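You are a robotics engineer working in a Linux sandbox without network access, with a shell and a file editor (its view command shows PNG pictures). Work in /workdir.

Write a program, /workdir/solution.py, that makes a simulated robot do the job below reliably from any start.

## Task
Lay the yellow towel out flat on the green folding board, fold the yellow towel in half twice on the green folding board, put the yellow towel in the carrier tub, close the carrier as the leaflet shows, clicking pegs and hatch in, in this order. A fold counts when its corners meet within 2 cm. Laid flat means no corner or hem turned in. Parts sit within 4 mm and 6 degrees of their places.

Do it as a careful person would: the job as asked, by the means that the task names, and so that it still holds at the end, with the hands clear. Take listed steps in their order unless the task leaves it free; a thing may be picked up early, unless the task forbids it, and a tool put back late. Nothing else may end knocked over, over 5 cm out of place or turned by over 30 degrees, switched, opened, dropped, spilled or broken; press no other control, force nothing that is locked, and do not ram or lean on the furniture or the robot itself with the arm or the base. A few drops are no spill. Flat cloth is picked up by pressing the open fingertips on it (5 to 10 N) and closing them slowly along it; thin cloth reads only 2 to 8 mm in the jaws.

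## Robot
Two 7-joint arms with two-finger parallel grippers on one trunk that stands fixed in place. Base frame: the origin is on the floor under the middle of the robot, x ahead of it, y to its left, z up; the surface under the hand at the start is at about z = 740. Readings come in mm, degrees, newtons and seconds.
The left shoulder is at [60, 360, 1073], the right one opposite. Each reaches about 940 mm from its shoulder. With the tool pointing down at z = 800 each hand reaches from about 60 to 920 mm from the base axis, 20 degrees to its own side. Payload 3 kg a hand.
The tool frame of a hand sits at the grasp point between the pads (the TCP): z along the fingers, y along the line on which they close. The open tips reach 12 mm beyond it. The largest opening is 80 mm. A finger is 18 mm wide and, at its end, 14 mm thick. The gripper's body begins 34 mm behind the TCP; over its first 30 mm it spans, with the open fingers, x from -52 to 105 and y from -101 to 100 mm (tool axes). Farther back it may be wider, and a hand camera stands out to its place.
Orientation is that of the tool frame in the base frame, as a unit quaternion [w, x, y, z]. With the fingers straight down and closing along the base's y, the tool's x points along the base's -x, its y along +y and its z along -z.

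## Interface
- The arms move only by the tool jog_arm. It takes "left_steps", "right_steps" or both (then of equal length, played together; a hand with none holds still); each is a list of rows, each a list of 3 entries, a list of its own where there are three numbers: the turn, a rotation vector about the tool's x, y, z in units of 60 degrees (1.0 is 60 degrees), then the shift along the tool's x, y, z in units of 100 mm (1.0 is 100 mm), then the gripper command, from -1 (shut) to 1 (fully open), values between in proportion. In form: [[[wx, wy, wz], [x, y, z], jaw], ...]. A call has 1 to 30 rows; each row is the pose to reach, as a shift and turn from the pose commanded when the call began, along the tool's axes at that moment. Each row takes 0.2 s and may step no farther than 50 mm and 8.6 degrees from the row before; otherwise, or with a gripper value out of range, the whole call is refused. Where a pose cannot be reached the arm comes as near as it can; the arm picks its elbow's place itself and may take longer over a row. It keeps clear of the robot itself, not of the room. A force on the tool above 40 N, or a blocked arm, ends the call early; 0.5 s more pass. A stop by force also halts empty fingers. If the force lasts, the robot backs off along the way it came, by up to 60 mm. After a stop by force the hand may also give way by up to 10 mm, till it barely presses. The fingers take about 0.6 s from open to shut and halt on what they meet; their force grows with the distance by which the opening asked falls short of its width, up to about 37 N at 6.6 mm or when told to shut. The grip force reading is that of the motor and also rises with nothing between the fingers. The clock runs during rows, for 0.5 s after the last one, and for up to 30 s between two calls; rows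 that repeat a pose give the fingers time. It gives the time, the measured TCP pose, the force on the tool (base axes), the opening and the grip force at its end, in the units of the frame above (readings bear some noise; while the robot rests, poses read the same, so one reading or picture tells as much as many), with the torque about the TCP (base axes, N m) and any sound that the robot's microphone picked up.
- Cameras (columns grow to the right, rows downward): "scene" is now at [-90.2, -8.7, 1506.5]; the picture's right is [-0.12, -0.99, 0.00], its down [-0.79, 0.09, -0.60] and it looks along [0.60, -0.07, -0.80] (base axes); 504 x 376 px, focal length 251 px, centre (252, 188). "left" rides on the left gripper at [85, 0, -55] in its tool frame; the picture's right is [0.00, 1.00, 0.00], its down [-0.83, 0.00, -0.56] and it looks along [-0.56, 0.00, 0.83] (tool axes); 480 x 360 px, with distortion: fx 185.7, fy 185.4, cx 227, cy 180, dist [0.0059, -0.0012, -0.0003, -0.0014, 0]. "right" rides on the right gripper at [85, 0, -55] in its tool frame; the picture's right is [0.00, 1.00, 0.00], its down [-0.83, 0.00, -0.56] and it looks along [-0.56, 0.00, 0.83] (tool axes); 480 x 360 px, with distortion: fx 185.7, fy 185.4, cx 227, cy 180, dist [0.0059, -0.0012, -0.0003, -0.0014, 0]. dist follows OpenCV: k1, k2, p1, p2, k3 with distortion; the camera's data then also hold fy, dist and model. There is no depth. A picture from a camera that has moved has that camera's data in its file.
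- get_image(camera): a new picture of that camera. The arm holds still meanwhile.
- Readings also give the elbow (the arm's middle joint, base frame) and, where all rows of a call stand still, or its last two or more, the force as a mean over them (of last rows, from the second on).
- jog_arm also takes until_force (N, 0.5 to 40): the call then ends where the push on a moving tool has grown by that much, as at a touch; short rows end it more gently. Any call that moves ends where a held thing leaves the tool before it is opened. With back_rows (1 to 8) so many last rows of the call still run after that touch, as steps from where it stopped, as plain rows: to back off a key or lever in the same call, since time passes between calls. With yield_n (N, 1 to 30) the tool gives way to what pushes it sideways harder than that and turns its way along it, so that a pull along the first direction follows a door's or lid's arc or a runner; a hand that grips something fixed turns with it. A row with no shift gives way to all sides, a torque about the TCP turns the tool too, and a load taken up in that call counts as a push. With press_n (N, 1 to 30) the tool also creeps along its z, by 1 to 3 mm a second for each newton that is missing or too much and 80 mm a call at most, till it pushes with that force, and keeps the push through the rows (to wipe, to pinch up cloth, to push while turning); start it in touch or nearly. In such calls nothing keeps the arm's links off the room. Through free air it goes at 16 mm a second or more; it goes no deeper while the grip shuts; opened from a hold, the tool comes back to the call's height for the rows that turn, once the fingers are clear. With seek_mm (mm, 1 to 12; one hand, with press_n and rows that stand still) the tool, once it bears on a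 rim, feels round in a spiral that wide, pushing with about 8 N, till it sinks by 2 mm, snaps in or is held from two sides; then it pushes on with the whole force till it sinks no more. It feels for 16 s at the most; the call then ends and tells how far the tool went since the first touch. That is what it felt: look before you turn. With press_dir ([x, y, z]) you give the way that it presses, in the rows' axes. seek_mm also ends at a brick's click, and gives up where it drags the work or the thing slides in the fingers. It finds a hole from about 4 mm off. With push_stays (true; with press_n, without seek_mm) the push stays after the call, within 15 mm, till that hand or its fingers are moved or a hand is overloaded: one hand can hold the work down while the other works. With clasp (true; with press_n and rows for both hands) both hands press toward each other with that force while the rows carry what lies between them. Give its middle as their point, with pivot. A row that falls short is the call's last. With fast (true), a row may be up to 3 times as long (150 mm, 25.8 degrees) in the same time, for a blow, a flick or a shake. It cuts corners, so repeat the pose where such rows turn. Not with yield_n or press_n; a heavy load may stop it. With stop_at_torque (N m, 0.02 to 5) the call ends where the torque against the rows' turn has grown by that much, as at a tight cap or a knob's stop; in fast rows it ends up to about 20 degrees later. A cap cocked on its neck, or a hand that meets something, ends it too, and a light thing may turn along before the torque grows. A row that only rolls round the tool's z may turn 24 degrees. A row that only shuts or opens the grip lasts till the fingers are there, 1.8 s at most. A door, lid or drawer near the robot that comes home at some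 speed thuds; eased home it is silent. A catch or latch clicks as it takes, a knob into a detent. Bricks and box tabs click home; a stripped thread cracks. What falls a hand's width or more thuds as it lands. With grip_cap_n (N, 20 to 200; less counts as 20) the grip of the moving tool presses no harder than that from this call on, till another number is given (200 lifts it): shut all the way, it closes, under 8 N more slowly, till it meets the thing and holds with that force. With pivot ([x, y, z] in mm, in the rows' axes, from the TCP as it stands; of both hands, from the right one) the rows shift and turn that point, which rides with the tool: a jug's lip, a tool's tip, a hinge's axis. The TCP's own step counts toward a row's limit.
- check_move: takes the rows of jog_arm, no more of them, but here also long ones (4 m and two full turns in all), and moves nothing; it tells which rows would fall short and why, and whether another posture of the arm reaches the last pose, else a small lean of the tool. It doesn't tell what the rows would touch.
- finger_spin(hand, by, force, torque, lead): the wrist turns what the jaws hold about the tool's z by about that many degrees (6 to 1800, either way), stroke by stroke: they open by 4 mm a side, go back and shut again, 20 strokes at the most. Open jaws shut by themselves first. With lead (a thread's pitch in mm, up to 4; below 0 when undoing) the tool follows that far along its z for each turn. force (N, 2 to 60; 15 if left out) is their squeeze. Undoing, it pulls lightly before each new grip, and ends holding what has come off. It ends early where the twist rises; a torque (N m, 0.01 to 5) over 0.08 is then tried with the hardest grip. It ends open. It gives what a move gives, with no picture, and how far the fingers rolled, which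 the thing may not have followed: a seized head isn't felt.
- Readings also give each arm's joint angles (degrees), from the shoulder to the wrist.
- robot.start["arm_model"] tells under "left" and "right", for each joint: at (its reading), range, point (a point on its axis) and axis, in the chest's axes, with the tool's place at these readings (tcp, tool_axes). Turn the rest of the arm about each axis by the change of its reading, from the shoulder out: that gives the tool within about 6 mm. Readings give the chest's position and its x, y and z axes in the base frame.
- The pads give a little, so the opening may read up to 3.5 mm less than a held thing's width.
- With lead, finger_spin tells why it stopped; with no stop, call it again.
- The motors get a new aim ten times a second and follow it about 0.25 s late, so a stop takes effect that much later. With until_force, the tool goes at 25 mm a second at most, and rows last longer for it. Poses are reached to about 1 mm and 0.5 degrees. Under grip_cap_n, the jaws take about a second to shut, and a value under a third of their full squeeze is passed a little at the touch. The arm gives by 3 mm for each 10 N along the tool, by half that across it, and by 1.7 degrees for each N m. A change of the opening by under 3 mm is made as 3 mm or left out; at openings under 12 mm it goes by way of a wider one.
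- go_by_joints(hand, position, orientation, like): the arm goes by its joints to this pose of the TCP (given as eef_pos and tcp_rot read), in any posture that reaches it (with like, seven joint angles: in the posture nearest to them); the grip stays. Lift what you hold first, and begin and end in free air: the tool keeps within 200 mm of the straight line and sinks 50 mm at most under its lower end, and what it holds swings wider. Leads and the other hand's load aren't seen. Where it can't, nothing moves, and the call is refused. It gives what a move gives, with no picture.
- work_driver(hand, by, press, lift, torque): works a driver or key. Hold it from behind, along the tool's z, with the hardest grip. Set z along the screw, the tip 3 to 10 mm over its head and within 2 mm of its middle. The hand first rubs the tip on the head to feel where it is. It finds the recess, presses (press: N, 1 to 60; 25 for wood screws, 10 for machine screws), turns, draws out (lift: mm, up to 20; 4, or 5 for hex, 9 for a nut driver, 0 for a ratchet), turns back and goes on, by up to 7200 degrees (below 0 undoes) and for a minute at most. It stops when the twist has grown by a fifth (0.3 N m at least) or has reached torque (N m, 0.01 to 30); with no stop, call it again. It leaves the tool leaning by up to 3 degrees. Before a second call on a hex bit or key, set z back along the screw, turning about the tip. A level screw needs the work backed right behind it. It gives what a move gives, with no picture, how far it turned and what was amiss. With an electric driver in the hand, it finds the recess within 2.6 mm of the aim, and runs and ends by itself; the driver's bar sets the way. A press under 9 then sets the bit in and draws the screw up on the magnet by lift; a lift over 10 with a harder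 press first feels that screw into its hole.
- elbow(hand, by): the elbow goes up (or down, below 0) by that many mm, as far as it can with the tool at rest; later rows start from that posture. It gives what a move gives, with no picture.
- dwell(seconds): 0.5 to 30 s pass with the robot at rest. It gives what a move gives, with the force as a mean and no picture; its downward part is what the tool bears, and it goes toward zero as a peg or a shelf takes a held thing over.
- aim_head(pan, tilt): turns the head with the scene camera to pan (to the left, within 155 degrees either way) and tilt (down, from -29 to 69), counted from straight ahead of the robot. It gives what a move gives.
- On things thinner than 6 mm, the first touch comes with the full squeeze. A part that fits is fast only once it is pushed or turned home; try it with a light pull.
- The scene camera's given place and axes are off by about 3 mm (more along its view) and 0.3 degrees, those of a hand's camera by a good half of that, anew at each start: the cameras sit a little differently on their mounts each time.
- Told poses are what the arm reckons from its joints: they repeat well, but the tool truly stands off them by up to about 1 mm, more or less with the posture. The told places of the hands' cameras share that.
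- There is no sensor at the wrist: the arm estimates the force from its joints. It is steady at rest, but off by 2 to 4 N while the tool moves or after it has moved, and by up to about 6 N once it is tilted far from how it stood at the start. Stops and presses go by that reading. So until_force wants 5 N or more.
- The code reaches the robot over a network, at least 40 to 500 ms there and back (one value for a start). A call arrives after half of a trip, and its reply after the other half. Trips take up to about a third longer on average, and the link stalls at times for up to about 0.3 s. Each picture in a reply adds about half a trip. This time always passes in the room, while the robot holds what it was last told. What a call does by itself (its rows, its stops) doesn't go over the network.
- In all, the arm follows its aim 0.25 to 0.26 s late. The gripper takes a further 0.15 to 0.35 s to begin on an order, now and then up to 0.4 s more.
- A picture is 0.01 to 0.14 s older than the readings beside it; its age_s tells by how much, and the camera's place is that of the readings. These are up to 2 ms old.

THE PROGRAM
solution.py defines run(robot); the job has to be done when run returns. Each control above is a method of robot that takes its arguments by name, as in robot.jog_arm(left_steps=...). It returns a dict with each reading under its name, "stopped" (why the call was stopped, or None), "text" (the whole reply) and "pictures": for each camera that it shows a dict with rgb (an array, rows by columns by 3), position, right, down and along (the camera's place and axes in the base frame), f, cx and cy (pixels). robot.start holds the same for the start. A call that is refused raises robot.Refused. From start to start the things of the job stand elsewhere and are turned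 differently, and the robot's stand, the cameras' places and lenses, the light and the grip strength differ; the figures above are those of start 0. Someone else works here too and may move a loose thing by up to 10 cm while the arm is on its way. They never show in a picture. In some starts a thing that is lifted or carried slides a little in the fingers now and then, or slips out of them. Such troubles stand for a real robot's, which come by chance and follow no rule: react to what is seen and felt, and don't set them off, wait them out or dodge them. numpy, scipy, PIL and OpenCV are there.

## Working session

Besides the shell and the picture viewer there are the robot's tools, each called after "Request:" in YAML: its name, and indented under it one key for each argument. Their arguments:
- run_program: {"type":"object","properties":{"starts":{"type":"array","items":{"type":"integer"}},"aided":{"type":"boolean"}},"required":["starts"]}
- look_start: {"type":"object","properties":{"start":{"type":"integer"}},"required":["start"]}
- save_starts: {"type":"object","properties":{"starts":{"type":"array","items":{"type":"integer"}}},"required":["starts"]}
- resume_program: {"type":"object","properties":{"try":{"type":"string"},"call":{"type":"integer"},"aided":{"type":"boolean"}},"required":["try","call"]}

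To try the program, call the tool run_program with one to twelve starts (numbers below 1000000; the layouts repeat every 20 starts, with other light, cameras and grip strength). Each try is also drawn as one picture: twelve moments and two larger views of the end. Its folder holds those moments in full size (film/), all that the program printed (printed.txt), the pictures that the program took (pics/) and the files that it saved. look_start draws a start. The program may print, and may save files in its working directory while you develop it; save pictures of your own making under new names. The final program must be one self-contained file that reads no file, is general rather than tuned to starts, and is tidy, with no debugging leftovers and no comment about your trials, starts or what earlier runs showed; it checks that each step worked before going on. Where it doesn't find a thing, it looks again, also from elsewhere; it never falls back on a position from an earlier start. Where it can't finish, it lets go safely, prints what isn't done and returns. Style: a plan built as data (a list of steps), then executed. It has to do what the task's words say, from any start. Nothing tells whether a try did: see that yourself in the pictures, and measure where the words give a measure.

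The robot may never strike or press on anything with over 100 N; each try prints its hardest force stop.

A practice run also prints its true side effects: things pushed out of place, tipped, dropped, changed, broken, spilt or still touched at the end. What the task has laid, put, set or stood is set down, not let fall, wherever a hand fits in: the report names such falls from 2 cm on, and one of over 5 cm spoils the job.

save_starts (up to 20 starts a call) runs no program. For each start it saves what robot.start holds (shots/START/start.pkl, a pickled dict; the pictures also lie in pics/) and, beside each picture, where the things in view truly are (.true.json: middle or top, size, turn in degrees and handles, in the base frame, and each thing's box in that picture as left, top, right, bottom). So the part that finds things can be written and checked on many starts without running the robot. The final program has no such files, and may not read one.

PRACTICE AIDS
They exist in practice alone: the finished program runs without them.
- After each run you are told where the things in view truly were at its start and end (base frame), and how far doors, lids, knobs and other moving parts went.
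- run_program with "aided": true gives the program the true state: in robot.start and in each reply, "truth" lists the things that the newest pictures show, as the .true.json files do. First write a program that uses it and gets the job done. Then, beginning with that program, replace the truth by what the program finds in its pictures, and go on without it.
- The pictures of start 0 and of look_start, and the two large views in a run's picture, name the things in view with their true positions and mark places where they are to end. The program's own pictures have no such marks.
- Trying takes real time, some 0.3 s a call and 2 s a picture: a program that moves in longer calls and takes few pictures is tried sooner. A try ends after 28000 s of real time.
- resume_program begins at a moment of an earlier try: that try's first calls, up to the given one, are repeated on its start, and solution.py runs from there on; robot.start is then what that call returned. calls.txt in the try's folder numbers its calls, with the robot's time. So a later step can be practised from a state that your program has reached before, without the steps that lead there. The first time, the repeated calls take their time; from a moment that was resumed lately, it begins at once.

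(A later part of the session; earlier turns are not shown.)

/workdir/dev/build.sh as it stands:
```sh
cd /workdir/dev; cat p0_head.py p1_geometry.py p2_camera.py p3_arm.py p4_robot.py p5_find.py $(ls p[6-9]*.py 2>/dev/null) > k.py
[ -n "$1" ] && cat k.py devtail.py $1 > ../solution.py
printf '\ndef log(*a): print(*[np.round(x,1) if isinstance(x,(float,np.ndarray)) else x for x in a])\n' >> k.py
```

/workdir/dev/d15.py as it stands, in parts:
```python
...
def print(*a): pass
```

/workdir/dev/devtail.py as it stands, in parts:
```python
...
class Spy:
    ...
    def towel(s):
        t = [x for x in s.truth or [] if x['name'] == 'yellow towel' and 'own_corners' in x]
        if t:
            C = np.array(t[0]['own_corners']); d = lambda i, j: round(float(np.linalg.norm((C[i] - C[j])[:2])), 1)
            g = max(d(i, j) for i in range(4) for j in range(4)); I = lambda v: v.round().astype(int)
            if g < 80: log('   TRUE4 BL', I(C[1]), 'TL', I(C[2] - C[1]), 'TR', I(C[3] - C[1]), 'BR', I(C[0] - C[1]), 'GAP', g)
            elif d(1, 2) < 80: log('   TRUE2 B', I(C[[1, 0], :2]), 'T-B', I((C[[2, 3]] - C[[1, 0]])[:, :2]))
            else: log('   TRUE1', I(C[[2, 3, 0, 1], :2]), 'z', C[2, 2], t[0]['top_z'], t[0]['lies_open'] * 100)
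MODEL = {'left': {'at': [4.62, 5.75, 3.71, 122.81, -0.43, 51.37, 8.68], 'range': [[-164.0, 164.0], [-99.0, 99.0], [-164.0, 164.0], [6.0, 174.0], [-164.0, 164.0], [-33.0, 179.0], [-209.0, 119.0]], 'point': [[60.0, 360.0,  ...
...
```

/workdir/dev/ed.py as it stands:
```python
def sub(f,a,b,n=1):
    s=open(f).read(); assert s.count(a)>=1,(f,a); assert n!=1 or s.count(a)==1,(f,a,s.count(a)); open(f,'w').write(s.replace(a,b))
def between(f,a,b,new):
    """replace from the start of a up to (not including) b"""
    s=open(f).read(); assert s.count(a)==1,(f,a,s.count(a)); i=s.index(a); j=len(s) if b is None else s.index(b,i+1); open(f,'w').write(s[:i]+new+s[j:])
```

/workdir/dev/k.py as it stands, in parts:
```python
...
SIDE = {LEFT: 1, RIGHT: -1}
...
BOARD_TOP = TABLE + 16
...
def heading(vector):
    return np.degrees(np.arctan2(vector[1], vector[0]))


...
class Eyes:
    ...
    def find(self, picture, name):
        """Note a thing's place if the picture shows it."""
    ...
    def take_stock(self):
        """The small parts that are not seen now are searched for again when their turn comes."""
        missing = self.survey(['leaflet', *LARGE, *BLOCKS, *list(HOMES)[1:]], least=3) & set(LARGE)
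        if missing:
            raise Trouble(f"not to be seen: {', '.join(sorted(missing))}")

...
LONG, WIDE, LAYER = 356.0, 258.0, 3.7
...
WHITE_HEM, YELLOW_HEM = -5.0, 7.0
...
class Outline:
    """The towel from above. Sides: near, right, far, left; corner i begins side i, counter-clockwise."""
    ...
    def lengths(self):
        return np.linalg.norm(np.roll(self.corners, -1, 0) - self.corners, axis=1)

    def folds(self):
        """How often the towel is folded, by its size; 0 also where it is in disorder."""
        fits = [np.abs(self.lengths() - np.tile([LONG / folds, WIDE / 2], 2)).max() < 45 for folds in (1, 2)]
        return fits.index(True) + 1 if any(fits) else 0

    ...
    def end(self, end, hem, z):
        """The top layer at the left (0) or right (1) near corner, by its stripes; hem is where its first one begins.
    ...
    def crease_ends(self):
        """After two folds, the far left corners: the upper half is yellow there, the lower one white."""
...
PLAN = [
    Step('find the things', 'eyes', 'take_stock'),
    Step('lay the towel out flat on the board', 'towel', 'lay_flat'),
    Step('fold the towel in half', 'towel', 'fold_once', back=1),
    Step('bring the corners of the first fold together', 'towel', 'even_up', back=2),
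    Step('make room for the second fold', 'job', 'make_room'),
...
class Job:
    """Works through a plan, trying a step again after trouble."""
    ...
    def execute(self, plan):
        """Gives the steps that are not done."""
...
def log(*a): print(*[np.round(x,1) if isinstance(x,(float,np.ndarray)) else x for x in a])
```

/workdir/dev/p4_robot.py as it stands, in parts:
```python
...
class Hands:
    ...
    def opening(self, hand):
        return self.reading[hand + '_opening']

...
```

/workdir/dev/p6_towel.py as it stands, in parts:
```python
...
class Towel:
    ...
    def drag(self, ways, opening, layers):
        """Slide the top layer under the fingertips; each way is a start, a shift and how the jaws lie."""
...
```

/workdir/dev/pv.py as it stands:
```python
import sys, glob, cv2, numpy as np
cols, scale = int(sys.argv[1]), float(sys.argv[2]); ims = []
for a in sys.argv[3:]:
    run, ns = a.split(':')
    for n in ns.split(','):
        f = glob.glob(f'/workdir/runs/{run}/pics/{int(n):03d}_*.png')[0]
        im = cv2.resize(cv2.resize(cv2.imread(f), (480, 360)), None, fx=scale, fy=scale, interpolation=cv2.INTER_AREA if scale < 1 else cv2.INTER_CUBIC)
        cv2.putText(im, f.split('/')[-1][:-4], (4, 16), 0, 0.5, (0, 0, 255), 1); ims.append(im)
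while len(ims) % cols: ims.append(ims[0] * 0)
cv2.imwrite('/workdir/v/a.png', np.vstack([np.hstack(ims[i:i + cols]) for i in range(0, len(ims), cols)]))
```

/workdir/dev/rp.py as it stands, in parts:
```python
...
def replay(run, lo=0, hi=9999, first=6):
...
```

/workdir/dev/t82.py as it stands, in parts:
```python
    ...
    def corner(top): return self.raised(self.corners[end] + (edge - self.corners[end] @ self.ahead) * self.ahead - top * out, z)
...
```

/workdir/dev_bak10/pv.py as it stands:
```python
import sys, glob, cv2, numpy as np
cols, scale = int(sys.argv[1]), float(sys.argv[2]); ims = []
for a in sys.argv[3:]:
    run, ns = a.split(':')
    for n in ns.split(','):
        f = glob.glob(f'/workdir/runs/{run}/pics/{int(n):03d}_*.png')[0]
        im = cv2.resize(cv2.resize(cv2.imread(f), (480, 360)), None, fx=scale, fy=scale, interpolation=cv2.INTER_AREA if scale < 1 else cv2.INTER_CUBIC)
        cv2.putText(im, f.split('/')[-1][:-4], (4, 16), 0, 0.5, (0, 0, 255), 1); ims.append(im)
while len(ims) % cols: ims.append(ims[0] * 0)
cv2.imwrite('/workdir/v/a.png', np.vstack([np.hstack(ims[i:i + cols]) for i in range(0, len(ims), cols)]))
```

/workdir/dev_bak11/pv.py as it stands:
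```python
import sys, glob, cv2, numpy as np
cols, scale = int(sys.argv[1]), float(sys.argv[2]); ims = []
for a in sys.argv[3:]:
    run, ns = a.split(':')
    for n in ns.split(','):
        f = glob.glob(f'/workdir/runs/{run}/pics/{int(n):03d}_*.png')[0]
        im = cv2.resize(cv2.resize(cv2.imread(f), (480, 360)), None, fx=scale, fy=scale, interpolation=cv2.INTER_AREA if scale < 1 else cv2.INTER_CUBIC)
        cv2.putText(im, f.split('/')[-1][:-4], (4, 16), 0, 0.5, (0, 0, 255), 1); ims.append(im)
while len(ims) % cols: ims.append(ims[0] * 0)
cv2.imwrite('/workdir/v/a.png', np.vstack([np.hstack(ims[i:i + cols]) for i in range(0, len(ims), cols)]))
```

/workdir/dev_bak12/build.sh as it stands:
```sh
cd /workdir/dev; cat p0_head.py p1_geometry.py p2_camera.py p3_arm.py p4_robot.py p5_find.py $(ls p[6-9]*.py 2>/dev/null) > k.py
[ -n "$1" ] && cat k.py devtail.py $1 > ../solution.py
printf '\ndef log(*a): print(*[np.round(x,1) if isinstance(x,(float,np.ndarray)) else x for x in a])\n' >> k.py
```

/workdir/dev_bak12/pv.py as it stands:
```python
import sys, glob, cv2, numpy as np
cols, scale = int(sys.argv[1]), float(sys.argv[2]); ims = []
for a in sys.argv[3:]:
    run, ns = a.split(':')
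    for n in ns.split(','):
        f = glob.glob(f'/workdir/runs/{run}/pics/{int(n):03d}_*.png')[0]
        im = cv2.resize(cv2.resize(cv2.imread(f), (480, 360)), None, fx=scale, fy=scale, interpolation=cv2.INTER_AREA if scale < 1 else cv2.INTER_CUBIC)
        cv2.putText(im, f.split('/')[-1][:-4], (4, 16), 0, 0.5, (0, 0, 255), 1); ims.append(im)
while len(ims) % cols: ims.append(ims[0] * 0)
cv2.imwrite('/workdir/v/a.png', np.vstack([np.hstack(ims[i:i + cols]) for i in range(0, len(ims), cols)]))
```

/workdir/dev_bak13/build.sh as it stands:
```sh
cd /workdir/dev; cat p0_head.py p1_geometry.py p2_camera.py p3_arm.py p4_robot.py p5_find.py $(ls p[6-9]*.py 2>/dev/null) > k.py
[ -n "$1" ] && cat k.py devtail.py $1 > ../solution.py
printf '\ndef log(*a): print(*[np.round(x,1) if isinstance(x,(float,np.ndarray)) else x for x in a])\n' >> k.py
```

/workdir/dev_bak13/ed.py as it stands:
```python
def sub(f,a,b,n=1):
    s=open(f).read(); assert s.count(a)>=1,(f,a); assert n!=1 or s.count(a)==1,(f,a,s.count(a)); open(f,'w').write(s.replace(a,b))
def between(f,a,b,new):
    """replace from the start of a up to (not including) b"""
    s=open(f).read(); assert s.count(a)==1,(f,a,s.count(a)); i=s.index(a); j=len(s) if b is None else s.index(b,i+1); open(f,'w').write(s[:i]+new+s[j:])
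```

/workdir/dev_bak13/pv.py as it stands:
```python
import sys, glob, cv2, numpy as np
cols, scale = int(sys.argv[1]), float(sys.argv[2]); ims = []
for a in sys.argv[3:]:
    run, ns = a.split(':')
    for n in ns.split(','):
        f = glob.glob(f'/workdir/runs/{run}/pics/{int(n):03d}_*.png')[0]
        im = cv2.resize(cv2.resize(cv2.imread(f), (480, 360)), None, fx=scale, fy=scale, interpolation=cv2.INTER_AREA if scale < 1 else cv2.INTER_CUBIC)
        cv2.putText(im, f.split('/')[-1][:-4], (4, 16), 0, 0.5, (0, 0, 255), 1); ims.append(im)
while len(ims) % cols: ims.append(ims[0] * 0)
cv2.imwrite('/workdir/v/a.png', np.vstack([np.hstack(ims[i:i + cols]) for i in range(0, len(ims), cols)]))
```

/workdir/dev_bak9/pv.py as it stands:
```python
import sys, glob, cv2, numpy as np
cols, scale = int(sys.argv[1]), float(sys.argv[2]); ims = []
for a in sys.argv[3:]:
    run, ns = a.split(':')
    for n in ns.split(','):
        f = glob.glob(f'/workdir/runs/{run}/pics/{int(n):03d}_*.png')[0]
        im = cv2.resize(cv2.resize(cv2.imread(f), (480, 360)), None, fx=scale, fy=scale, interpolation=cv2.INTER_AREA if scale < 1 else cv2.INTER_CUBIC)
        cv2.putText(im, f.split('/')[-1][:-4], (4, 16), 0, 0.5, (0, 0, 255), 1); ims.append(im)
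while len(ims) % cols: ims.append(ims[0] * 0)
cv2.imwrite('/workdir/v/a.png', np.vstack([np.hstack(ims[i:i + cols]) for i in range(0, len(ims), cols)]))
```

```bash
cd /workdir/dev; sed -n 331,544p p6_towel.py
```

```text
            rolled = turn(np.cross(inward, Z), min(most, np.degrees(np.arcsin(thick / (gap + 14))))) @ rotation
            rows.append((frame(inner - rolled @ [0, side * gap / 2, TIP], rolled), opening))
        return rows

    def take_edge(self, hands, edge, inward, layers, wide, most, sequels):
        """Grasp all layers at an edge; sequels gives, for a way of facing, the courses that the hand may take next."""
        choices = []
        for lean, side in lattice((0, -8, 8), (-90, 90)):
            rotation = tool(heading(inward) + side, lean)
            rows = self.end_poses(edge, inward, rotation, layers, wide, most)
            grasp = [shifted(rows[at][0], lift * Z) for at, lift in ((0, 50), (0, 4), (-1, 4))]
            choices += [([*grasp, *sequel], abs(lean) / 5, rows, rotation) for sequel in sequels(rotation)]
        courses, prices, _, _ = zip(*choices)
        hand, number, angles = self.hands.choose(hands, courses, 40, np.array(prices))
        course, _, rows, rotation = choices[number]
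        self.hands.travel(hand, course[0], angles, wide)
        self.press({hand: rows[0][0]}, 7)
        sunk = (self.hands.pose(hand) - rows[0][0])[2, 3] * Z
        self.gather({hand: [(shifted(pose, sunk), opening) for pose, opening in rows[1:]]}, 7)
        self.check_hold([hand], 1.5 * layers)
        return hand, rotation, course[3:]

    def fold_once(self):
        """Lift the towel by its long middle line with both hands, and lay the two hanging halves down together."""
        shape = self.shape
        if shape.folds():
            return
        board, ahead, left = self.things['board'], shape.ahead, shape.left
        points = {LEFT: shape.along(3, 0.5) - 28 * left, RIGHT: shape.along(1, 0.5) + 28 * left}
        points = {hand: at_height(point, BOARD_TOP + LAYER + TIP) for hand, point in points.items()}
        move = at_height(carry(board, [np.clip(550 - board[0, 3], 40, 100), 24, 0]) - shape.centre, 0)
        turns = {hand: self.postures([hand], [point, point + move + 6 * Z], ahead, 44, alone=False)[1]
                 for hand, point in points.items()}
        self.pinch({hand: frame(point, turns[hand]) for hand, point in points.items()}, 7)
        self.check_hold(HANDS, 3)
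        ways = {}
        for hand, point in points.items():
            start = self.hands.pose(hand)[:3, 3]
            top = at_height(point + move - 138 * ahead + 1.5 * SIDE[hand] * left, BOARD_TOP + TIP + 142)
            touched = top + 35 * ahead - 29 * Z
            ways[hand] = ([*np.linspace(start, start + 142 * Z, 8)[1:], *np.linspace(start + 142 * Z, top, 7)[1:],
                           *np.linspace(top, touched, 5)[1:], *lay(touched, 110 * ahead, 103, 14)], turns[hand])
        self.sweep(ways)
        self.let_go(HANDS, (12, 24, 36, 36, 36))
        self.place = shape.centre + move - WIDE / 4 * ahead

    def even_up(self):
        """Slide the corners of the upper layer onto those of the lower one.

        The upper layer will be the inner one of the next fold and come out too long; half of that is shared out now.
        """
        for attempt in range(7):
            shape = self.look(2)
            if not shape.folds():
                raise Trouble('the towel has not been folded')
            if shape.folds() == 2:
                return
            ends = self.ends = [shape.end(end, WHITE_HEM, BOARD_TOP + z) for end, z in enumerate((18, 9.5))]
            log('LAYERS', *[x for end in ends for x in (end.corner[:2], end.ahead, end.inside)])
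            aheads = [-end.ahead if abs(end.ahead) > 9 + attempt else 0 if attempt or end.ahead > 0 else overhang
                      for end, overhang in zip(ends, OVERHANGS)]
            across = 0 if abs(ends[1].ahead) > 14 else UPPER_LEFT - ends[1].inside
            if abs(across) < 3 + attempt and not any(aheads):
                return
            self.drag({(hand,): (end.corner + 30 * shape.ahead - 26 * SIDE[hand] * shape.left,
                                 1.08 * (across * shape.left + ahead * shape.ahead), shape.ahead)
                       for hand, end, ahead in zip(HANDS, ends, aheads)}, 16, 2)
        raise Trouble('the corners of the first fold do not meet')

    def right_edge(self):
        """Where the once-folded towel is taken for the second fold."""
        corner = self.ends[1].corner - self.ends[1].inside * self.shape.left
        return corner + GRASP * unit(at_height(self.shape.corners[2] - corner, 0))

    def in_the_way(self):
        """The things that the hand would meet when it takes the right end."""
        if self.shape.folds() == 2:
            return []
        rows = self.end_poses(self.right_edge(), self.shape.left, tool(heading(self.shape.ahead)), 2, 60, 13)
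        balls = posed(hand_balls(40), [pose for pose, _ in rows])
        return [name for name, pose in self.things.items() if name != 'board'
                and clearance(balls, [box(pose, *corners) for corners in SHAPES[kind_of(name)]]).min() < 8]

    def fold_twice(self):
        """Take both layers at the right end, and lay that end on the left one."""
        if self.shape.folds() == 2:
            return
        hands, (left, right), edge = self.hands, self.ends, self.right_edge()
        inward = unit(at_height(left.corner - right.corner, 0))
        ahead = np.cross(inward, Z)
        self.aim = left.corner - left.ahead / 2 * ahead - 5 * inward
        goal = at_height(self.aim + (GRASP - 3) * ahead - 55 * inward, BOARD_TOP + 36)
        log('AIM', left.corner[:2], left.ahead, self.aim[:2])
        hand, rotation, _ = self.take_edge([RIGHT], edge, inward, 2, 60, 13, lambda rotation: [[frame(goal, rotation)]])
        start = hands.pose(hand)[:3, 3] + 18 * Z + 14 * inward
        hands.move(hand, frame(start, rotation), step=5)
        self.check_hold([hand], 5)
        self.sweep({hand: (arc(start, goal, 108, 24), rotation)})
        self.let_go([hand], (20, 35, 45, 45, 45))
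        self.place = self.aim + WIDE / 4 * ahead - LONG / 4 * inward

    def match_corners(self):
        """See that both corners of the upper half lie on those under them, and slide them there if they do not."""
        for attempt in range(6):
            shape = self.look(4)
            if shape.folds() != 2:
                raise Trouble('the towel has not been folded twice')
            upper, lower = shape.crease_ends()
            top = shape.end(0, YELLOW_HEM, BOARD_TOP + 22)
            short, miss = at_height(lower - upper, 0), at_height(self.aim - top.corner, 0)
            moved_whole = np.linalg.norm(miss) > 35 and np.linalg.norm(short) < 15
            log('TOP', *top, 'miss', miss, 'crease', upper, short)
            spare, lag = np.clip(-miss @ shape.left, 0, 6), min(top.inside - 6, miss @ shape.left + 7)
            lagging = lag > 3.5 + attempt
            miss += (max(lag - miss @ shape.left, 0) if lagging else spare) * shape.left
            if np.linalg.norm(short) > 18 + 1.5 * attempt and spare < 3 and attempt < 3:
                shift = short - np.clip(short @ shape.ahead, -3, 6) * shape.ahead - 9 * shape.left
                self.drag({HANDS: (upper - 23 * shape.ahead - 34 * shape.left, shift, shape.left)}, 8, 5)
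            elif (lagging or np.linalg.norm(miss) > 7 + attempt) and not moved_whole:
                start = top.corner + 40 * shape.ahead - 36 * shape.left
                self.drag({HANDS: (start, miss + 2 * unit(miss), shape.ahead)}, 16, 4)
            else:
                return
        raise Trouble('the corners of the second fold do not meet')

    def stow(self):
        """Take all layers near their open corner, and draw the hanging towel out on the floor of the tub."""
        hands, tub = self.hands, self.eyes.look('tub')
        shape = self.look(4)
        inward, edge = shape.ahead, shape.along(0, 0.275)
        edge = edge + ((shape.rim - edge)[np.abs((shape.rim - edge) @ shape.left) < 12] @ inward).min() * inward
        edge = shape.raised(edge, BOARD_TOP + 12)
        held = at_height(edge + (self.bite - 18) * inward, TABLE + 37)
        hang = ((shape.corners - held) @ inward).max() + 8
        lifted = held + 0.5 * hang * inward + (hang + 90) * Z

        def sequels(rotation):
            for spin in (-90, 90):
                quarter = turn(Z, heading(tub[:, 0]) + spin - heading(inward))
                middle = tub[:3, 3] + quarter @ shape.left * (shape.left @ (held - shape.centre) - 10)
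                end = at_height(middle - 21 * quarter @ inward, held[2] + 16)
                top = at_height(middle + 69 * quarter @ inward, TABLE + TIP + 22 + hang)
                turned = quarter @ rotation
                yield [frame(lifted, rotation), frame(top + 60 * Z, turned), frame(end + 34 * Z, turned)]

        hand, rotation, course = self.take_edge(HANDS, edge, inward, 4, self.bite, 20, sequels)
        if hands.opening(hand) < ALL_LAYERS and self.bite < WIDE_BITE:
            self.bite = WIDE_BITE
            raise Trouble('a layer is missing from the jaws')
        lifted, top, end = (shifted(pose, -lift * Z) for pose, lift in zip(course, (0, 60, 34)))
        log('STOW', hang, top[:3, 3], end[:3, 3], hand, hands.opening(hand)); self.snap(hand, 'shut')
        start = hands.pose(hand)[:3, 3]
        hands.move(hand, *(frame(start + (lifted[:3, 3] - start) * [along, along, up], rotation)
                           for along, up in ((0.05, 0.13), (0.43, 0.4), (0.8, 0.65), (1, 1))), step=12, within=15)
        self.check_hold([hand], 5)
        hands.move(hand, shifted(top, 60 * Z), step=20, hold=3, within=15)
        change = self.eyes.shift_of('tub')
        log('SHIFT', change[:2, 3])
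        top, end = change @ top, change @ end
        hands.move(hand, shifted(top, 60 * Z), top, step=12, within=15)
        first, last = top[:3, 3], end[:3, 3]
        touched = first + 0.25 * at_height(last - first, 0) - 0.2 * hang * Z
        points = [*np.linspace(first, touched, 6)[1:],
                  *lay(touched, at_height(last - touched, 0), (touched - last)[2], 14)]
        self.sweep({hand: (points, end[:3, :3])})
        self.snap(hand, 'laid')
        self.spread(hand, unit(at_height(last - first, 0)))
        self.snap(hand, 'free')
        self.place = self.things['tub'][:3, 3]

    def spread(self, hand, out):
        """Open only the outer finger, with room under the gathered edges, so that they unfurl outward."""
        hands = self.hands
        pose, shut = hands.pose(hand), hands.opening(hand)
        openings = [*np.linspace(shut + 4, 55, 10), 55, 55, 55]
        hands.follow({hand: [(shifted(pose, out * (opening - shut) / 2), opening) for opening in openings]})
        self.snap(hand, 'open')
        self.let_go([hand], [55])

    def snap(self, hand, tag):
        self.eyes.robot.get_image(camera=hand); log('SNAP', tag); self.eyes.robot.towel()

    def tuck_in(self):
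        """See that nothing of the towel lies on the rim of the tub, and push in what does."""
        *half, rim = SHAPES['tub'][0][1]
        inside = np.array([half[0] - 8, half[1] - 8, rim])
        for _ in range(4):
            shape = self.look(4, 'tub')
            tub = self.things['tub']
            local = carry(np.linalg.inv(tub), shape.raised(shape.points[shape.yellow], TABLE + rim))
            over = (local - np.clip(local, -inside, inside)) * [1, 1, 0]
            depths = np.linalg.norm(over, axis=1)
            log('INTUB', np.abs(local[:, :2]).max(0))
            if (depths > 0).sum() < 60:
                return
            if (depths > 0).mean() > 0.5:
                break
            out, middle = tub[:3, :3] @ unit(over.mean(0)), carry(tub, local[depths > 0].mean(0)) + (TIP + 5) * Z
            start, end = middle + (depths.max() + 16) * out, middle - (depths.max() / 2 + 36) * out
            hand, rotation = self.postures(HANDS, [start, end], np.cross(Z, out), 16)
            self.hands.through({hand: [frame(start, rotation), frame(end, rotation)]}, step=8, until_force=8)
            self.hands.through({hand: [shifted(self.hands.pose(hand), 45 * Z)]}, step=15)
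        raise Trouble('the towel does not lie in the tub')

    def release(self):
        """Lower what cloth a hand still holds, and open it."""
        hands = self.hands
        shut = [hand for hand in hands.free() if hands.grip[hand] < 10]
        holding = [hand for hand in shut if hands.opening(hand) > 1.2]
        if holding:
            hands.through({hand: [shifted(hands.pose(hand), min(BOARD_TOP + 36 - hands.pose(hand)[2, 3], 0) * Z)]
                           for hand in holding}, step=6, until_force=8)
        if shut:
            self.let_go(shut, (15, 30, 40, 40))
```

```bash
cd /workdir; python3 dev/pv.py 4 0.8 086_start354:025,052,073,084,104,132,153,172,191,209,228,246,267,287,307,327
```

```text
(no output)
```

View /workdir/v/a.png

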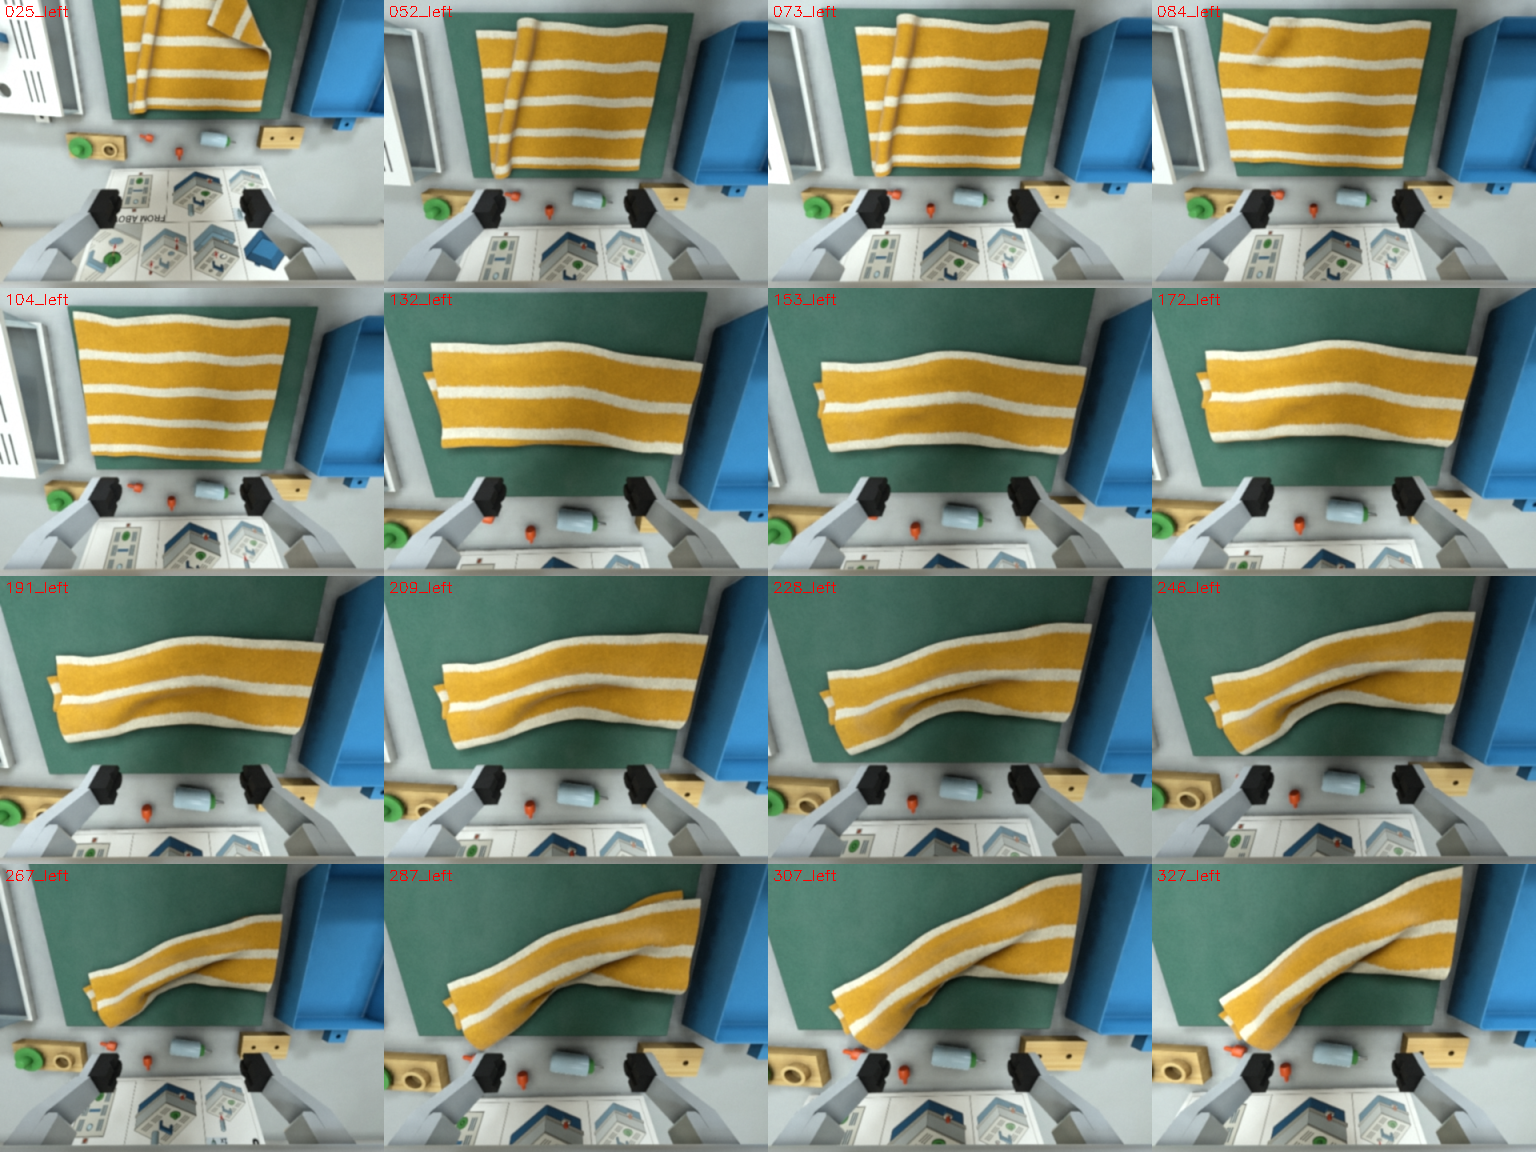

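```bash
cd /workdir/dev; sh build.sh; cat > t117.py <<'EOF'
from rp import *
run=sys.argv[1]; lo,hi=int(sys.argv[2]),int(sys.argv[3]); layers=int(sys.argv[4])
k.log=lambda *a:None
for n,cam,pic,E in replay(run,lo,hi,first=1):
    E.find(pic,'board')
    if n<lo: continue
    try: s=Outline(pic,'board',E.things['board'],BOARD_TOP+LAYER*layers)
    except Exception as e: print(n,e); continue
    print(n,s.corners[:,:2].round().astype(int).tolist(),s.lengths().round(),'folds',s.folds(),'yaw',round(heading(s.ahead),1),end=' ')
    if layers==2:
        for e,z in enumerate((18,9.5)):
            en=s.end(e,WHITE_HEM,BOARD_TOP+z); print('|',en.corner[:2].round(),round(en.ahead,1),round(en.inside,1),end=' ')
    if layers==4:
        en=s.end(0,YELLOW_HEM,BOARD_TOP+22); u,l=s.crease_ends(); print('| top',en.corner[:2].round(),round(en.ahead,1),round(en.inside,1),'short',(l-u)[:2].round(),end=' ')
    print()
EOF
python3 t117.py 086_start354 100 110 1;python3 t117.py 086_start354 130 310 2; echo; cd ..; grep -h "LAYERS" runs/08[1-5]*/log.txt runs/07*/log.txt | awk '{ if ($6<-8 || $3<-8) print }' | head -40; grep -h LAYERS runs/08[1-5]*/log.txt runs/07*/log.txt | wc -l
```

```text
104 [[409, 256], [401, -96], [651, -100], [666, 246]] [352. 251. 347. 257.] folds 0 yaw -1.6 
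132 [[472, 309], [448, -46], [590, -64], [604, 307]] [356. 144. 372. 132.] folds 1 yaw -2.1 | [472. 302.] 0.0 9.9 | [447. -44.] -34.0 16.0 
153 [[484, 307], [478, -46], [604, -63], [607, 305]] [353. 127. 368. 123.] folds 1 yaw -0.7 | [484. 299.] 0.0 9.5 | [476. -44.] 0.0 6.9 
172 [[484, 312], [478, -44], [602, -62], [609, 304]] [356. 125. 366. 124.] folds 1 yaw -1.2 | [486. 304.] 0.0 9.6 | [476. -42.] -28.0 17.2 
191 [[484, 310], [500, -44], [623, -58], [608, 303]] [355. 124. 361. 125.] folds 1 yaw 2.2 | [485. 301.] 0.0 10.1 | [500. -42.] -24.0 18.0 
209 [[484, 307], [522, -45], [646, -50], [608, 303]] [355. 123. 355. 124.] folds 1 yaw 5.8 | [483. 296.] 0.0 10.7 | [521. -43.] -24.0 19.0 
228 [[482, 306], [548, -47], [667, -37], [608, 304]] [359. 120. 346. 125.] folds 1 yaw 9.7 | [482. 293.] 0.0 11.4 | [545. -43.] -20.0 19.8 
246 [[482, 304], [566, -44], [679, -22], [609, 304]] [357. 115. 333. 126.] folds 1 yaw 12.3 | [483. 290.] 0.0 12.2 | [563. -40.] -20.0 19.2 
267 [[484, 302], [587, -41], [692, -14], [609, 304]] [358. 108. 328. 125.] folds 1 yaw 14.3 | [484. 289.] 0.0 10.4 | [580. -37.] -20.0 19.2 
269 [[482, 301], [590, -42], [692, -16], [609, 304]] [360. 105. 331. 127.] folds 1 yaw 14.2 | [484. 287.] 0.0 12.7 | [582. -37.] -20.0 21.0 
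287 [[496, 302], [608, -37], [702, -12], [611, 311]] [357.  97. 336. 115.] folds 1 yaw 15.8 | [497. 288.] 13.5 12.6 | [601. -34.] -20.0 17.0 
289 [[496, 301], [611, -39], [712, -4], [610, 309]] [359. 107. 329. 115.] folds 1 yaw 17.6 | [496. 288.] 14.5 11.7 | [602. -35.] -20.0 17.2 
307 [[483, 295], [631, -34], [710, 0], [608, 306]] [361.  86. 322. 125.] folds 1 yaw 19.8 | [485. 280.] 0.0 13.3 | [622. -31.] -18.0 16.2 
309 [[483, 295], [633, -35], [724, 14], [609, 305]] [362. 104. 313. 126.] folds 1 yaw 21.6 | [485. 279.] 0.0 12.8 | [623. -31.] -18.0 15.0 

LAYERS [437.9,196.4] 0.0 9.0 [435.8,-148.] -10.0 9.5
LAYERS [462.2,150.6] 0.0 8.2 [456.2,-198.4] -10.0 8.0
LAYERS [494.7,244.8] 0.0 9.4 [496.4,-99.7] -10.0 10.8
LAYERS [475.4,144.5] 6.0 11.8 [465.5,-194.9] -12.0 12.5
LAYERS [513.,294.5] 0.0 9.1 [522.7,-53.4] -12.0 10.0
LAYERS [471.6,97.] 0.0 8.3 [462.3,-247.9] -10.0 9.0
LAYERS [407.8,202.1] 0.0 9.3 [408.2,-147.8] -10.0 9.0
122
```

```bash
cd /workdir; ls runs/086_start353/pics | grep png | tr '\n' ' '
```

```text
000_left.png 000_right.png 000_scene.png 006_scene.png 008_left.png 013_right.png 019_left.png 044_left.png 066_left.png 077_left.png 094_right.png 124_left.png 145_left.png 150_right.png 170_left.png 183_left.png 196_left.png 209_left.png 211_left.png 214_left.png 226_scene.png 238_left.png 243_right.png 246_left.png 249_left.png 264_left.png 266_left.png 269_left.png 273_left.png 278_left.png 282_left.png 286_left.png 291_right.png 299_left.png 313_left.png 316_left.png 321_left.png 339_left.png 348_left.png 351_left.png 356_left.png 369_left.png 372_left.png 382_left.png 390_left.png 396_right.png 400_right.png 409_right.png 422_left.png 427_right.png 432_right.png 441_right.png 451_left.png 
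```

```bash
cd /workdir; python3 dev/pv.py 3 1.0 086_start353:145,170,183,196,209,214,226,238,243; cd dev; python3 t117.py 086_start353 120 146 2; python3 t117.py 086_start353 165 215 4; grep -n get_image ../runs/086_start354/calls.txt | sed -n 11,13p; grep -n get_image ../runs/086_start353/calls.txt | sed -n 9,20p; cat d14.py
```

```text
124 [[421, 210], [429, -151], [552, -155], [549, 213]] [361. 123. 368. 128.] folds 1 yaw 0.3 | [422. 202.] 0.0 9.6 | [ 425. -142.] 0.0 8.8 
145 [[435, 213], [433, -152], [554, -154], [551, 214]] [365. 121. 369. 116.] folds 1 yaw 0.1 | [434. 204.] 0.0 10.0 | [ 431. -142.] 0.0 8.8 
170 [[432, 207], [410, 35], [546, 28], [561, 197]] [173. 136. 169. 129.] folds 2 yaw -5.6 | top [435. 197.] 8.7 13.7 short [-6. 25.] 
183 [[426, 207], [411, 35], [550, 36], [558, 204]] [173. 139. 168. 132.] folds 2 yaw -2.7 | top [432. 195.] 8.9 15.0 short [ 3. 16.] 
196 [[428, 212], [411, 39], [550, 36], [561, 205]] [174. 139. 169. 133.] folds 2 yaw -4.0 | top [435. 200.] 9.4 14.0 short [ 4. 16.] 
209 [[428, 219], [411, 43], [549, 38], [561, 211]] [177. 138. 174. 133.] folds 2 yaw -4.1 | top [435. 205.] 9.7 14.7 short [ 3. 12.] 
211 [[427, 208], [411, 39], [549, 30], [549, 167]] [170. 139. 137. 128.] folds 2 yaw -2.6 | top [434. 201.] 8.3 3.5 short [-18.  -2.] 
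214 [[427, 219], [410, 44], [549, 38], [561, 212]] [176. 139. 174. 133.] folds 2 yaw -3.9 | top [434. 212.] 8.7 8.7 short [ 3. 11.] 
80:80 180.7 s get_image
104:104 234.9 s get_image
122:122 269.2 s get_image
96:96 216.4 s get_image
114:114 249.2 s get_image
119:119 260.3 s get_image
136:136 300.5 s get_image
148:148 316.6 s get_image
160:160 334.8 s get_image
172:172 353.6 s get_image
174:174 355.6 s get_image
177:177 358.3 s get_image
188:188 385.9 s get_image
199:199 407.8 s get_image
204:204 418.7 s get_image
def run(robot):
    robot = Spy(robot); r = robot.dwell(seconds=0.5); robot.start = dict(r, arm_model=MODEL)
    job = Job(robot)
    for h in HANDS: job.hands.grip[h] = min(80, max(0, round(job.hands.opening(h))))
    left = job.execute(PLAN)
    log('END', robot.n, robot.last['time'], [s.words for s in left])
    print(len(left), 'steps left')
```

View /workdir/v/a.png

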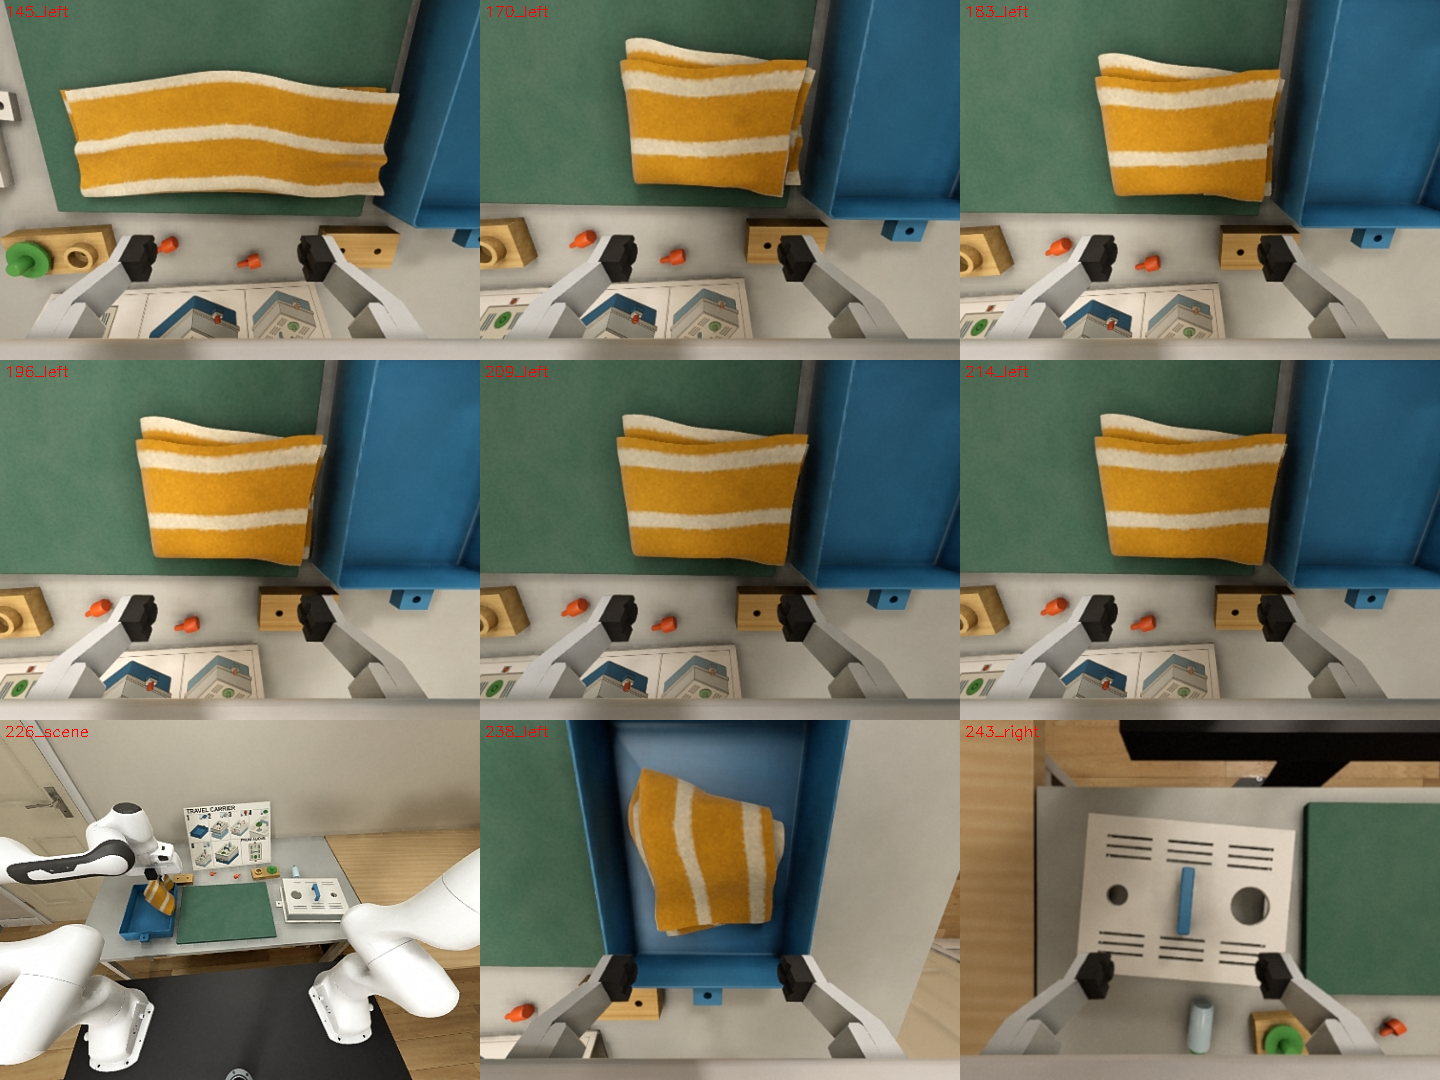

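```bash
cd /workdir/dev; mkdir -p ../dev_bak14; cp p*.py ../dev_bak14/; cat > /tmp/e.py <<'EOF'
from ed import *
f='p6_towel.py'
sub(f,"""            self.drag({(hand,): (end.corner + 30 * shape.ahead - 26 * SIDE[hand] * shape.left,
""","""            self.drag({(hand,): (end.corner + (30 + max(-end.ahead, 0)) * shape.ahead - 26 * SIDE[hand] * shape.left,
""")
EOF
PYTHONPATH=. python3 /tmp/e.py
cat > d19.py <<'EOF'
def run(robot):
    robot = Spy(robot); r = robot.dwell(seconds=0.5); robot.start = dict(r, arm_model=MODEL)
    job = Job(robot)
    for h in HANDS: job.hands.grip[h] = min(80, max(0, round(job.hands.opening(h))))
    if r['time'] < 270:
        left = job.execute(PLAN[:9])
    else:
        job.eyes.take_stock()
        job.towel.aim = np.array([434, 209, BOARD_TOP + 18.])
        job.towel.place = np.array([490, 120, BOARD_TOP + 18.])
        left = job.execute(PLAN[6:9])
    log('END', robot.n, robot.last['time'], [s.words for s in left])
    print(len(left), 'steps left')
EOF
sh build.sh d19.py
```

```text
(no output)
```

Request:
resume_program:
  try: "086_start354"
  call: 103
  aided: true

```text
start 354: the program ran to its end; ended at 433 s after 105 calls; force stops 0; side effects: none; picture: runs/087_start354/film.png
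truly, at the start (base frame, mm): yellow towel middle [542.0, 79.0, 764.0], its own corners [[674.0, -58.0, 759.0], [667.0, 247.0, 759.0], [502.0, 112.0, 764.0], [416.0, -52.0, 759.0]], 77% lying open; green folding board top [538.0, 98.0, 756.0], turned 90.0 degrees; carrier tub top [548.0, 428.0, 744.0], turned -90.0 degrees; carrier cover middle [537.0, -267.0, 795.0], turned -94.0 degrees; drinking bottle middle [741.0, 155.0, 757.0], turned -9.0 degrees; cover peg middle [783.0, 56.0, 750.0], turned 1.0 degrees; cover peg middle [735.0, -28.0, 750.0], turned -106.0 degrees; feeding hatch middle [757.0, -187.0, 776.0], turned 86.0 degrees; carrier tub middle [548.0, 428.0, 771.0], turned -90.0 degrees; peg block middle [735.0, 313.0, 751.0], turned -90.0 degrees; green folding board middle [538.0, 98.0, 748.0], turned -90.0 degrees; bottle block middle [759.0, -154.0, 757.0], turned -94.0 degrees
truly, at the end (base frame, mm): yellow towel middle [548.0, 422.0, 762.0], its own corners [[614.0, 499.0, 766.0], [605.0, 499.0, 747.0], [618.0, 503.0, 751.0], [612.0, 501.0, 758.0]], 23% lying open; green folding board top [538.0, 98.0, 756.0], turned 90.0 degrees; carrier tub top [548.0, 428.0, 744.0], turned -90.0 degrees; carrier cover middle [537.0, -267.0, 795.0], turned -94.0 degrees; drinking bottle middle [741.0, 155.0, 757.0], turned -9.0 degrees; feeding hatch middle [757.0, -187.0, 776.0], turned 86.0 degrees; carrier tub middle [548.0, 428.0, 771.0], turned -90.0 degrees; peg block middle [735.0, 313.0, 751.0], turned -90.0 degrees; green folding board middle [538.0, 98.0, 748.0], turned -90.0 degrees
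0 steps left
```

Request:
resume_program:
  try: "086_start353"
  call: 135
  aided: true

```text
start 353: the program ran to its end; ended at 409 s after 58 calls; force stops 0; side effects: none; picture: runs/088_start353/film.png
truly, at the start (base frame, mm): yellow towel middle [437.0, -14.0, 764.0], its own corners [[574.0, -146.0, 759.0], [557.0, 158.0, 759.0], [397.0, 18.0, 764.0], [316.0, -149.0, 759.0]], 78% lying open; green folding board top [433.0, 7.0, 756.0], turned 89.0 degrees; carrier tub top [448.0, 328.0, 744.0], turned -90.0 degrees; carrier cover middle [435.0, -385.0, 795.0], turned 175.0 degrees; drinking bottle middle [640.0, -365.0, 757.0], turned -96.0 degrees; cover peg middle [665.0, 61.0, 750.0], turned -74.0 degrees; cover peg middle [638.0, -62.0, 750.0], turned -62.0 degrees; feeding hatch middle [647.0, -241.0, 776.0], turned 94.0 degrees; carrier tub middle [448.0, 328.0, 771.0], turned -90.0 degrees; peg block middle [635.0, 213.0, 751.0], turned -90.0 degrees; green folding board middle [433.0, 7.0, 748.0], turned -91.0 degrees; bottle block middle [644.0, -208.0, 757.0], turned -86.0 degrees; leaflet middle [813.0, -38.0, 873.0], turned -86.0 degrees
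truly, at the end (base frame, mm): yellow towel middle [442.0, 328.0, 760.0], its own corners [[508.0, 406.0, 763.0], [502.0, 402.0, 747.0], [514.0, 403.0, 752.0], [517.0, 402.0, 757.0]], 25% lying open; green folding board top [433.0, 7.0, 756.0], turned 89.0 degrees; carrier tub top [448.0, 328.0, 744.0], turned -90.0 degrees; carrier cover middle [435.0, -385.0, 795.0], turned 175.0 degrees; drinking bottle middle [640.0, -365.0, 757.0], turned -96.0 degrees; cover peg middle [665.0, 61.0, 750.0], turned -74.0 degrees; feeding hatch middle [647.0, -241.0, 776.0], turned 94.0 degrees; carrier tub middle [448.0, 328.0, 771.0], turned -90.0 degrees; peg block middle [635.0, 213.0, 751.0], turned -90.0 degrees; green folding board middle [433.0, 7.0, 748.0], turned -91.0 degrees
truly, parts that move: door lever turns from 0 (shut) to 40 (open) degrees: -0 at the start, -0 to -0 on the way, -0 at the end
0 steps left
```

```bash
cd /workdir; for d in $(ls -d runs/08[78]*); do echo $d; grep "^==\|TRUE\|LAYERS\|^TOP\|TROUBLE\|^AIM\|^END" $d/log.txt | cut -c1-170; done
```

```text
runs/087_start354
== find the things 1
== lay the towel out flat on the board 20
   TRUE2 B [[477,292],[481,-65]] T-B [[-4,15],[-35,18]]
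== fold the towel in half 22
== bring the corners of the first fold together 22
   TRUE2 B [[477,292],[481,-65]] T-B [[-4,15],[-35,18]]
LAYERS [472.2,300.6] 0.0 10.4 [446.6,-43.3] -34.0 16.0
   TRUE2 B [[485,291],[482,-65]] T-B [[1,14],[-4,16]]
LAYERS [484.6,299.8] 0.0 9.5 [481.1,-47.6] 0.0 14.2
== make room for the second fold 42
== fold the towel in half again 47
AIM [484.6,299.8] 0.0 [484.5,294.8]
== bring the corners of the second fold together 57
   TRUE4 BL [484,292,759] TL [-1,11,5] TR [3,9,12] BR [2,4,19] GAP 11.0
TOP [490.1,295.1,778.] 7.7 6.5 miss [-5.6,-0.2,0.] crease [608.1,280.9,790.] [-0.1,19.4,0.]
   TRUE4 BL [485,292,759] TL [-2,11,5] TR [1,10,12] BR [3,10,19] GAP 11.2
TOP [491.,299.9,778.] 6.9 5.2 miss [-6.4,-5.,0.] crease [607.5,287.1,790.] [3.6,13.3,0.]
== put the towel in the tub 76
   TRUE4 BL [485,292,759] TL [-2,11,5] TR [1,10,12] BR [3,10,19] GAP 11.2
   TRUE4 BL [512,284,765] TL [-5,12,18] TR [-7,10,23] BR [11,11,49] GAP 18.0
   TRUE4 BL [611,467,783] TL [11,-7,16] TR [6,-2,18] BR [6,-35,39] GAP 35.5
   TRUE4 BL [605,499,747] TL [13,4,4] TR [7,2,11] BR [9,0,19] GAP 13.6
   TRUE4 BL [605,499,747] TL [13,4,4] TR [7,2,11] BR [9,0,19] GAP 13.6
== see that the towel lies in the tub 100
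   TRUE4 BL [605,499,747] TL [13,4,4] TR [7,2,11] BR [9,0,19] GAP 13.6
END 105 432.7 []
runs/088_start353
== bring the corners of the second fold together 10
   TRUE4 BL [428,202,759] TL [4,7,9] TR [8,8,15] BR [2,-3,19] GAP 12.5
TOP [435.2,195.,778.] 8.5 14.8 miss [-1.2,14.,0.] crease [556.7,182.5,790.] [-5.1,26.,0.]
   TRUE4 BL [427,202,759] TL [1,8,8] TR [6,11,14] BR [1,3,20] GAP 12.5
TOP [433.,204.9,778.] 7.7 6.0 miss [1.,4.1,0.] crease [553.2,198.,790.] [-5.,18.3,0.]
== put the towel in the tub 27
   TRUE4 BL [427,202,759] TL [1,8,8] TR [6,11,14] BR [1,3,20] GAP 12.5
   TRUE4 BL [451,193,769] TL [0,9,12] TR [2,12,19] BR [1,5,22] GAP 12.2
   TRUE4 BL [508,369,785] TL [11,-9,12] TR [10,-9,18] BR [5,-28,37] GAP 28.4
   TRUE4 BL [502,402,747] TL [12,1,5] TR [15,0,10] BR [11,-3,33] GAP 15.0
   TRUE4 BL [502,402,747] TL [12,1,5] TR [15,0,10] BR [6,4,16] GAP 15.0
== see that the towel lies in the tub 52
   TRUE4 BL [502,402,747] TL [12,1,5] TR [15,0,10] BR [6,4,16] GAP 15.0
END 58 408.5 []
```

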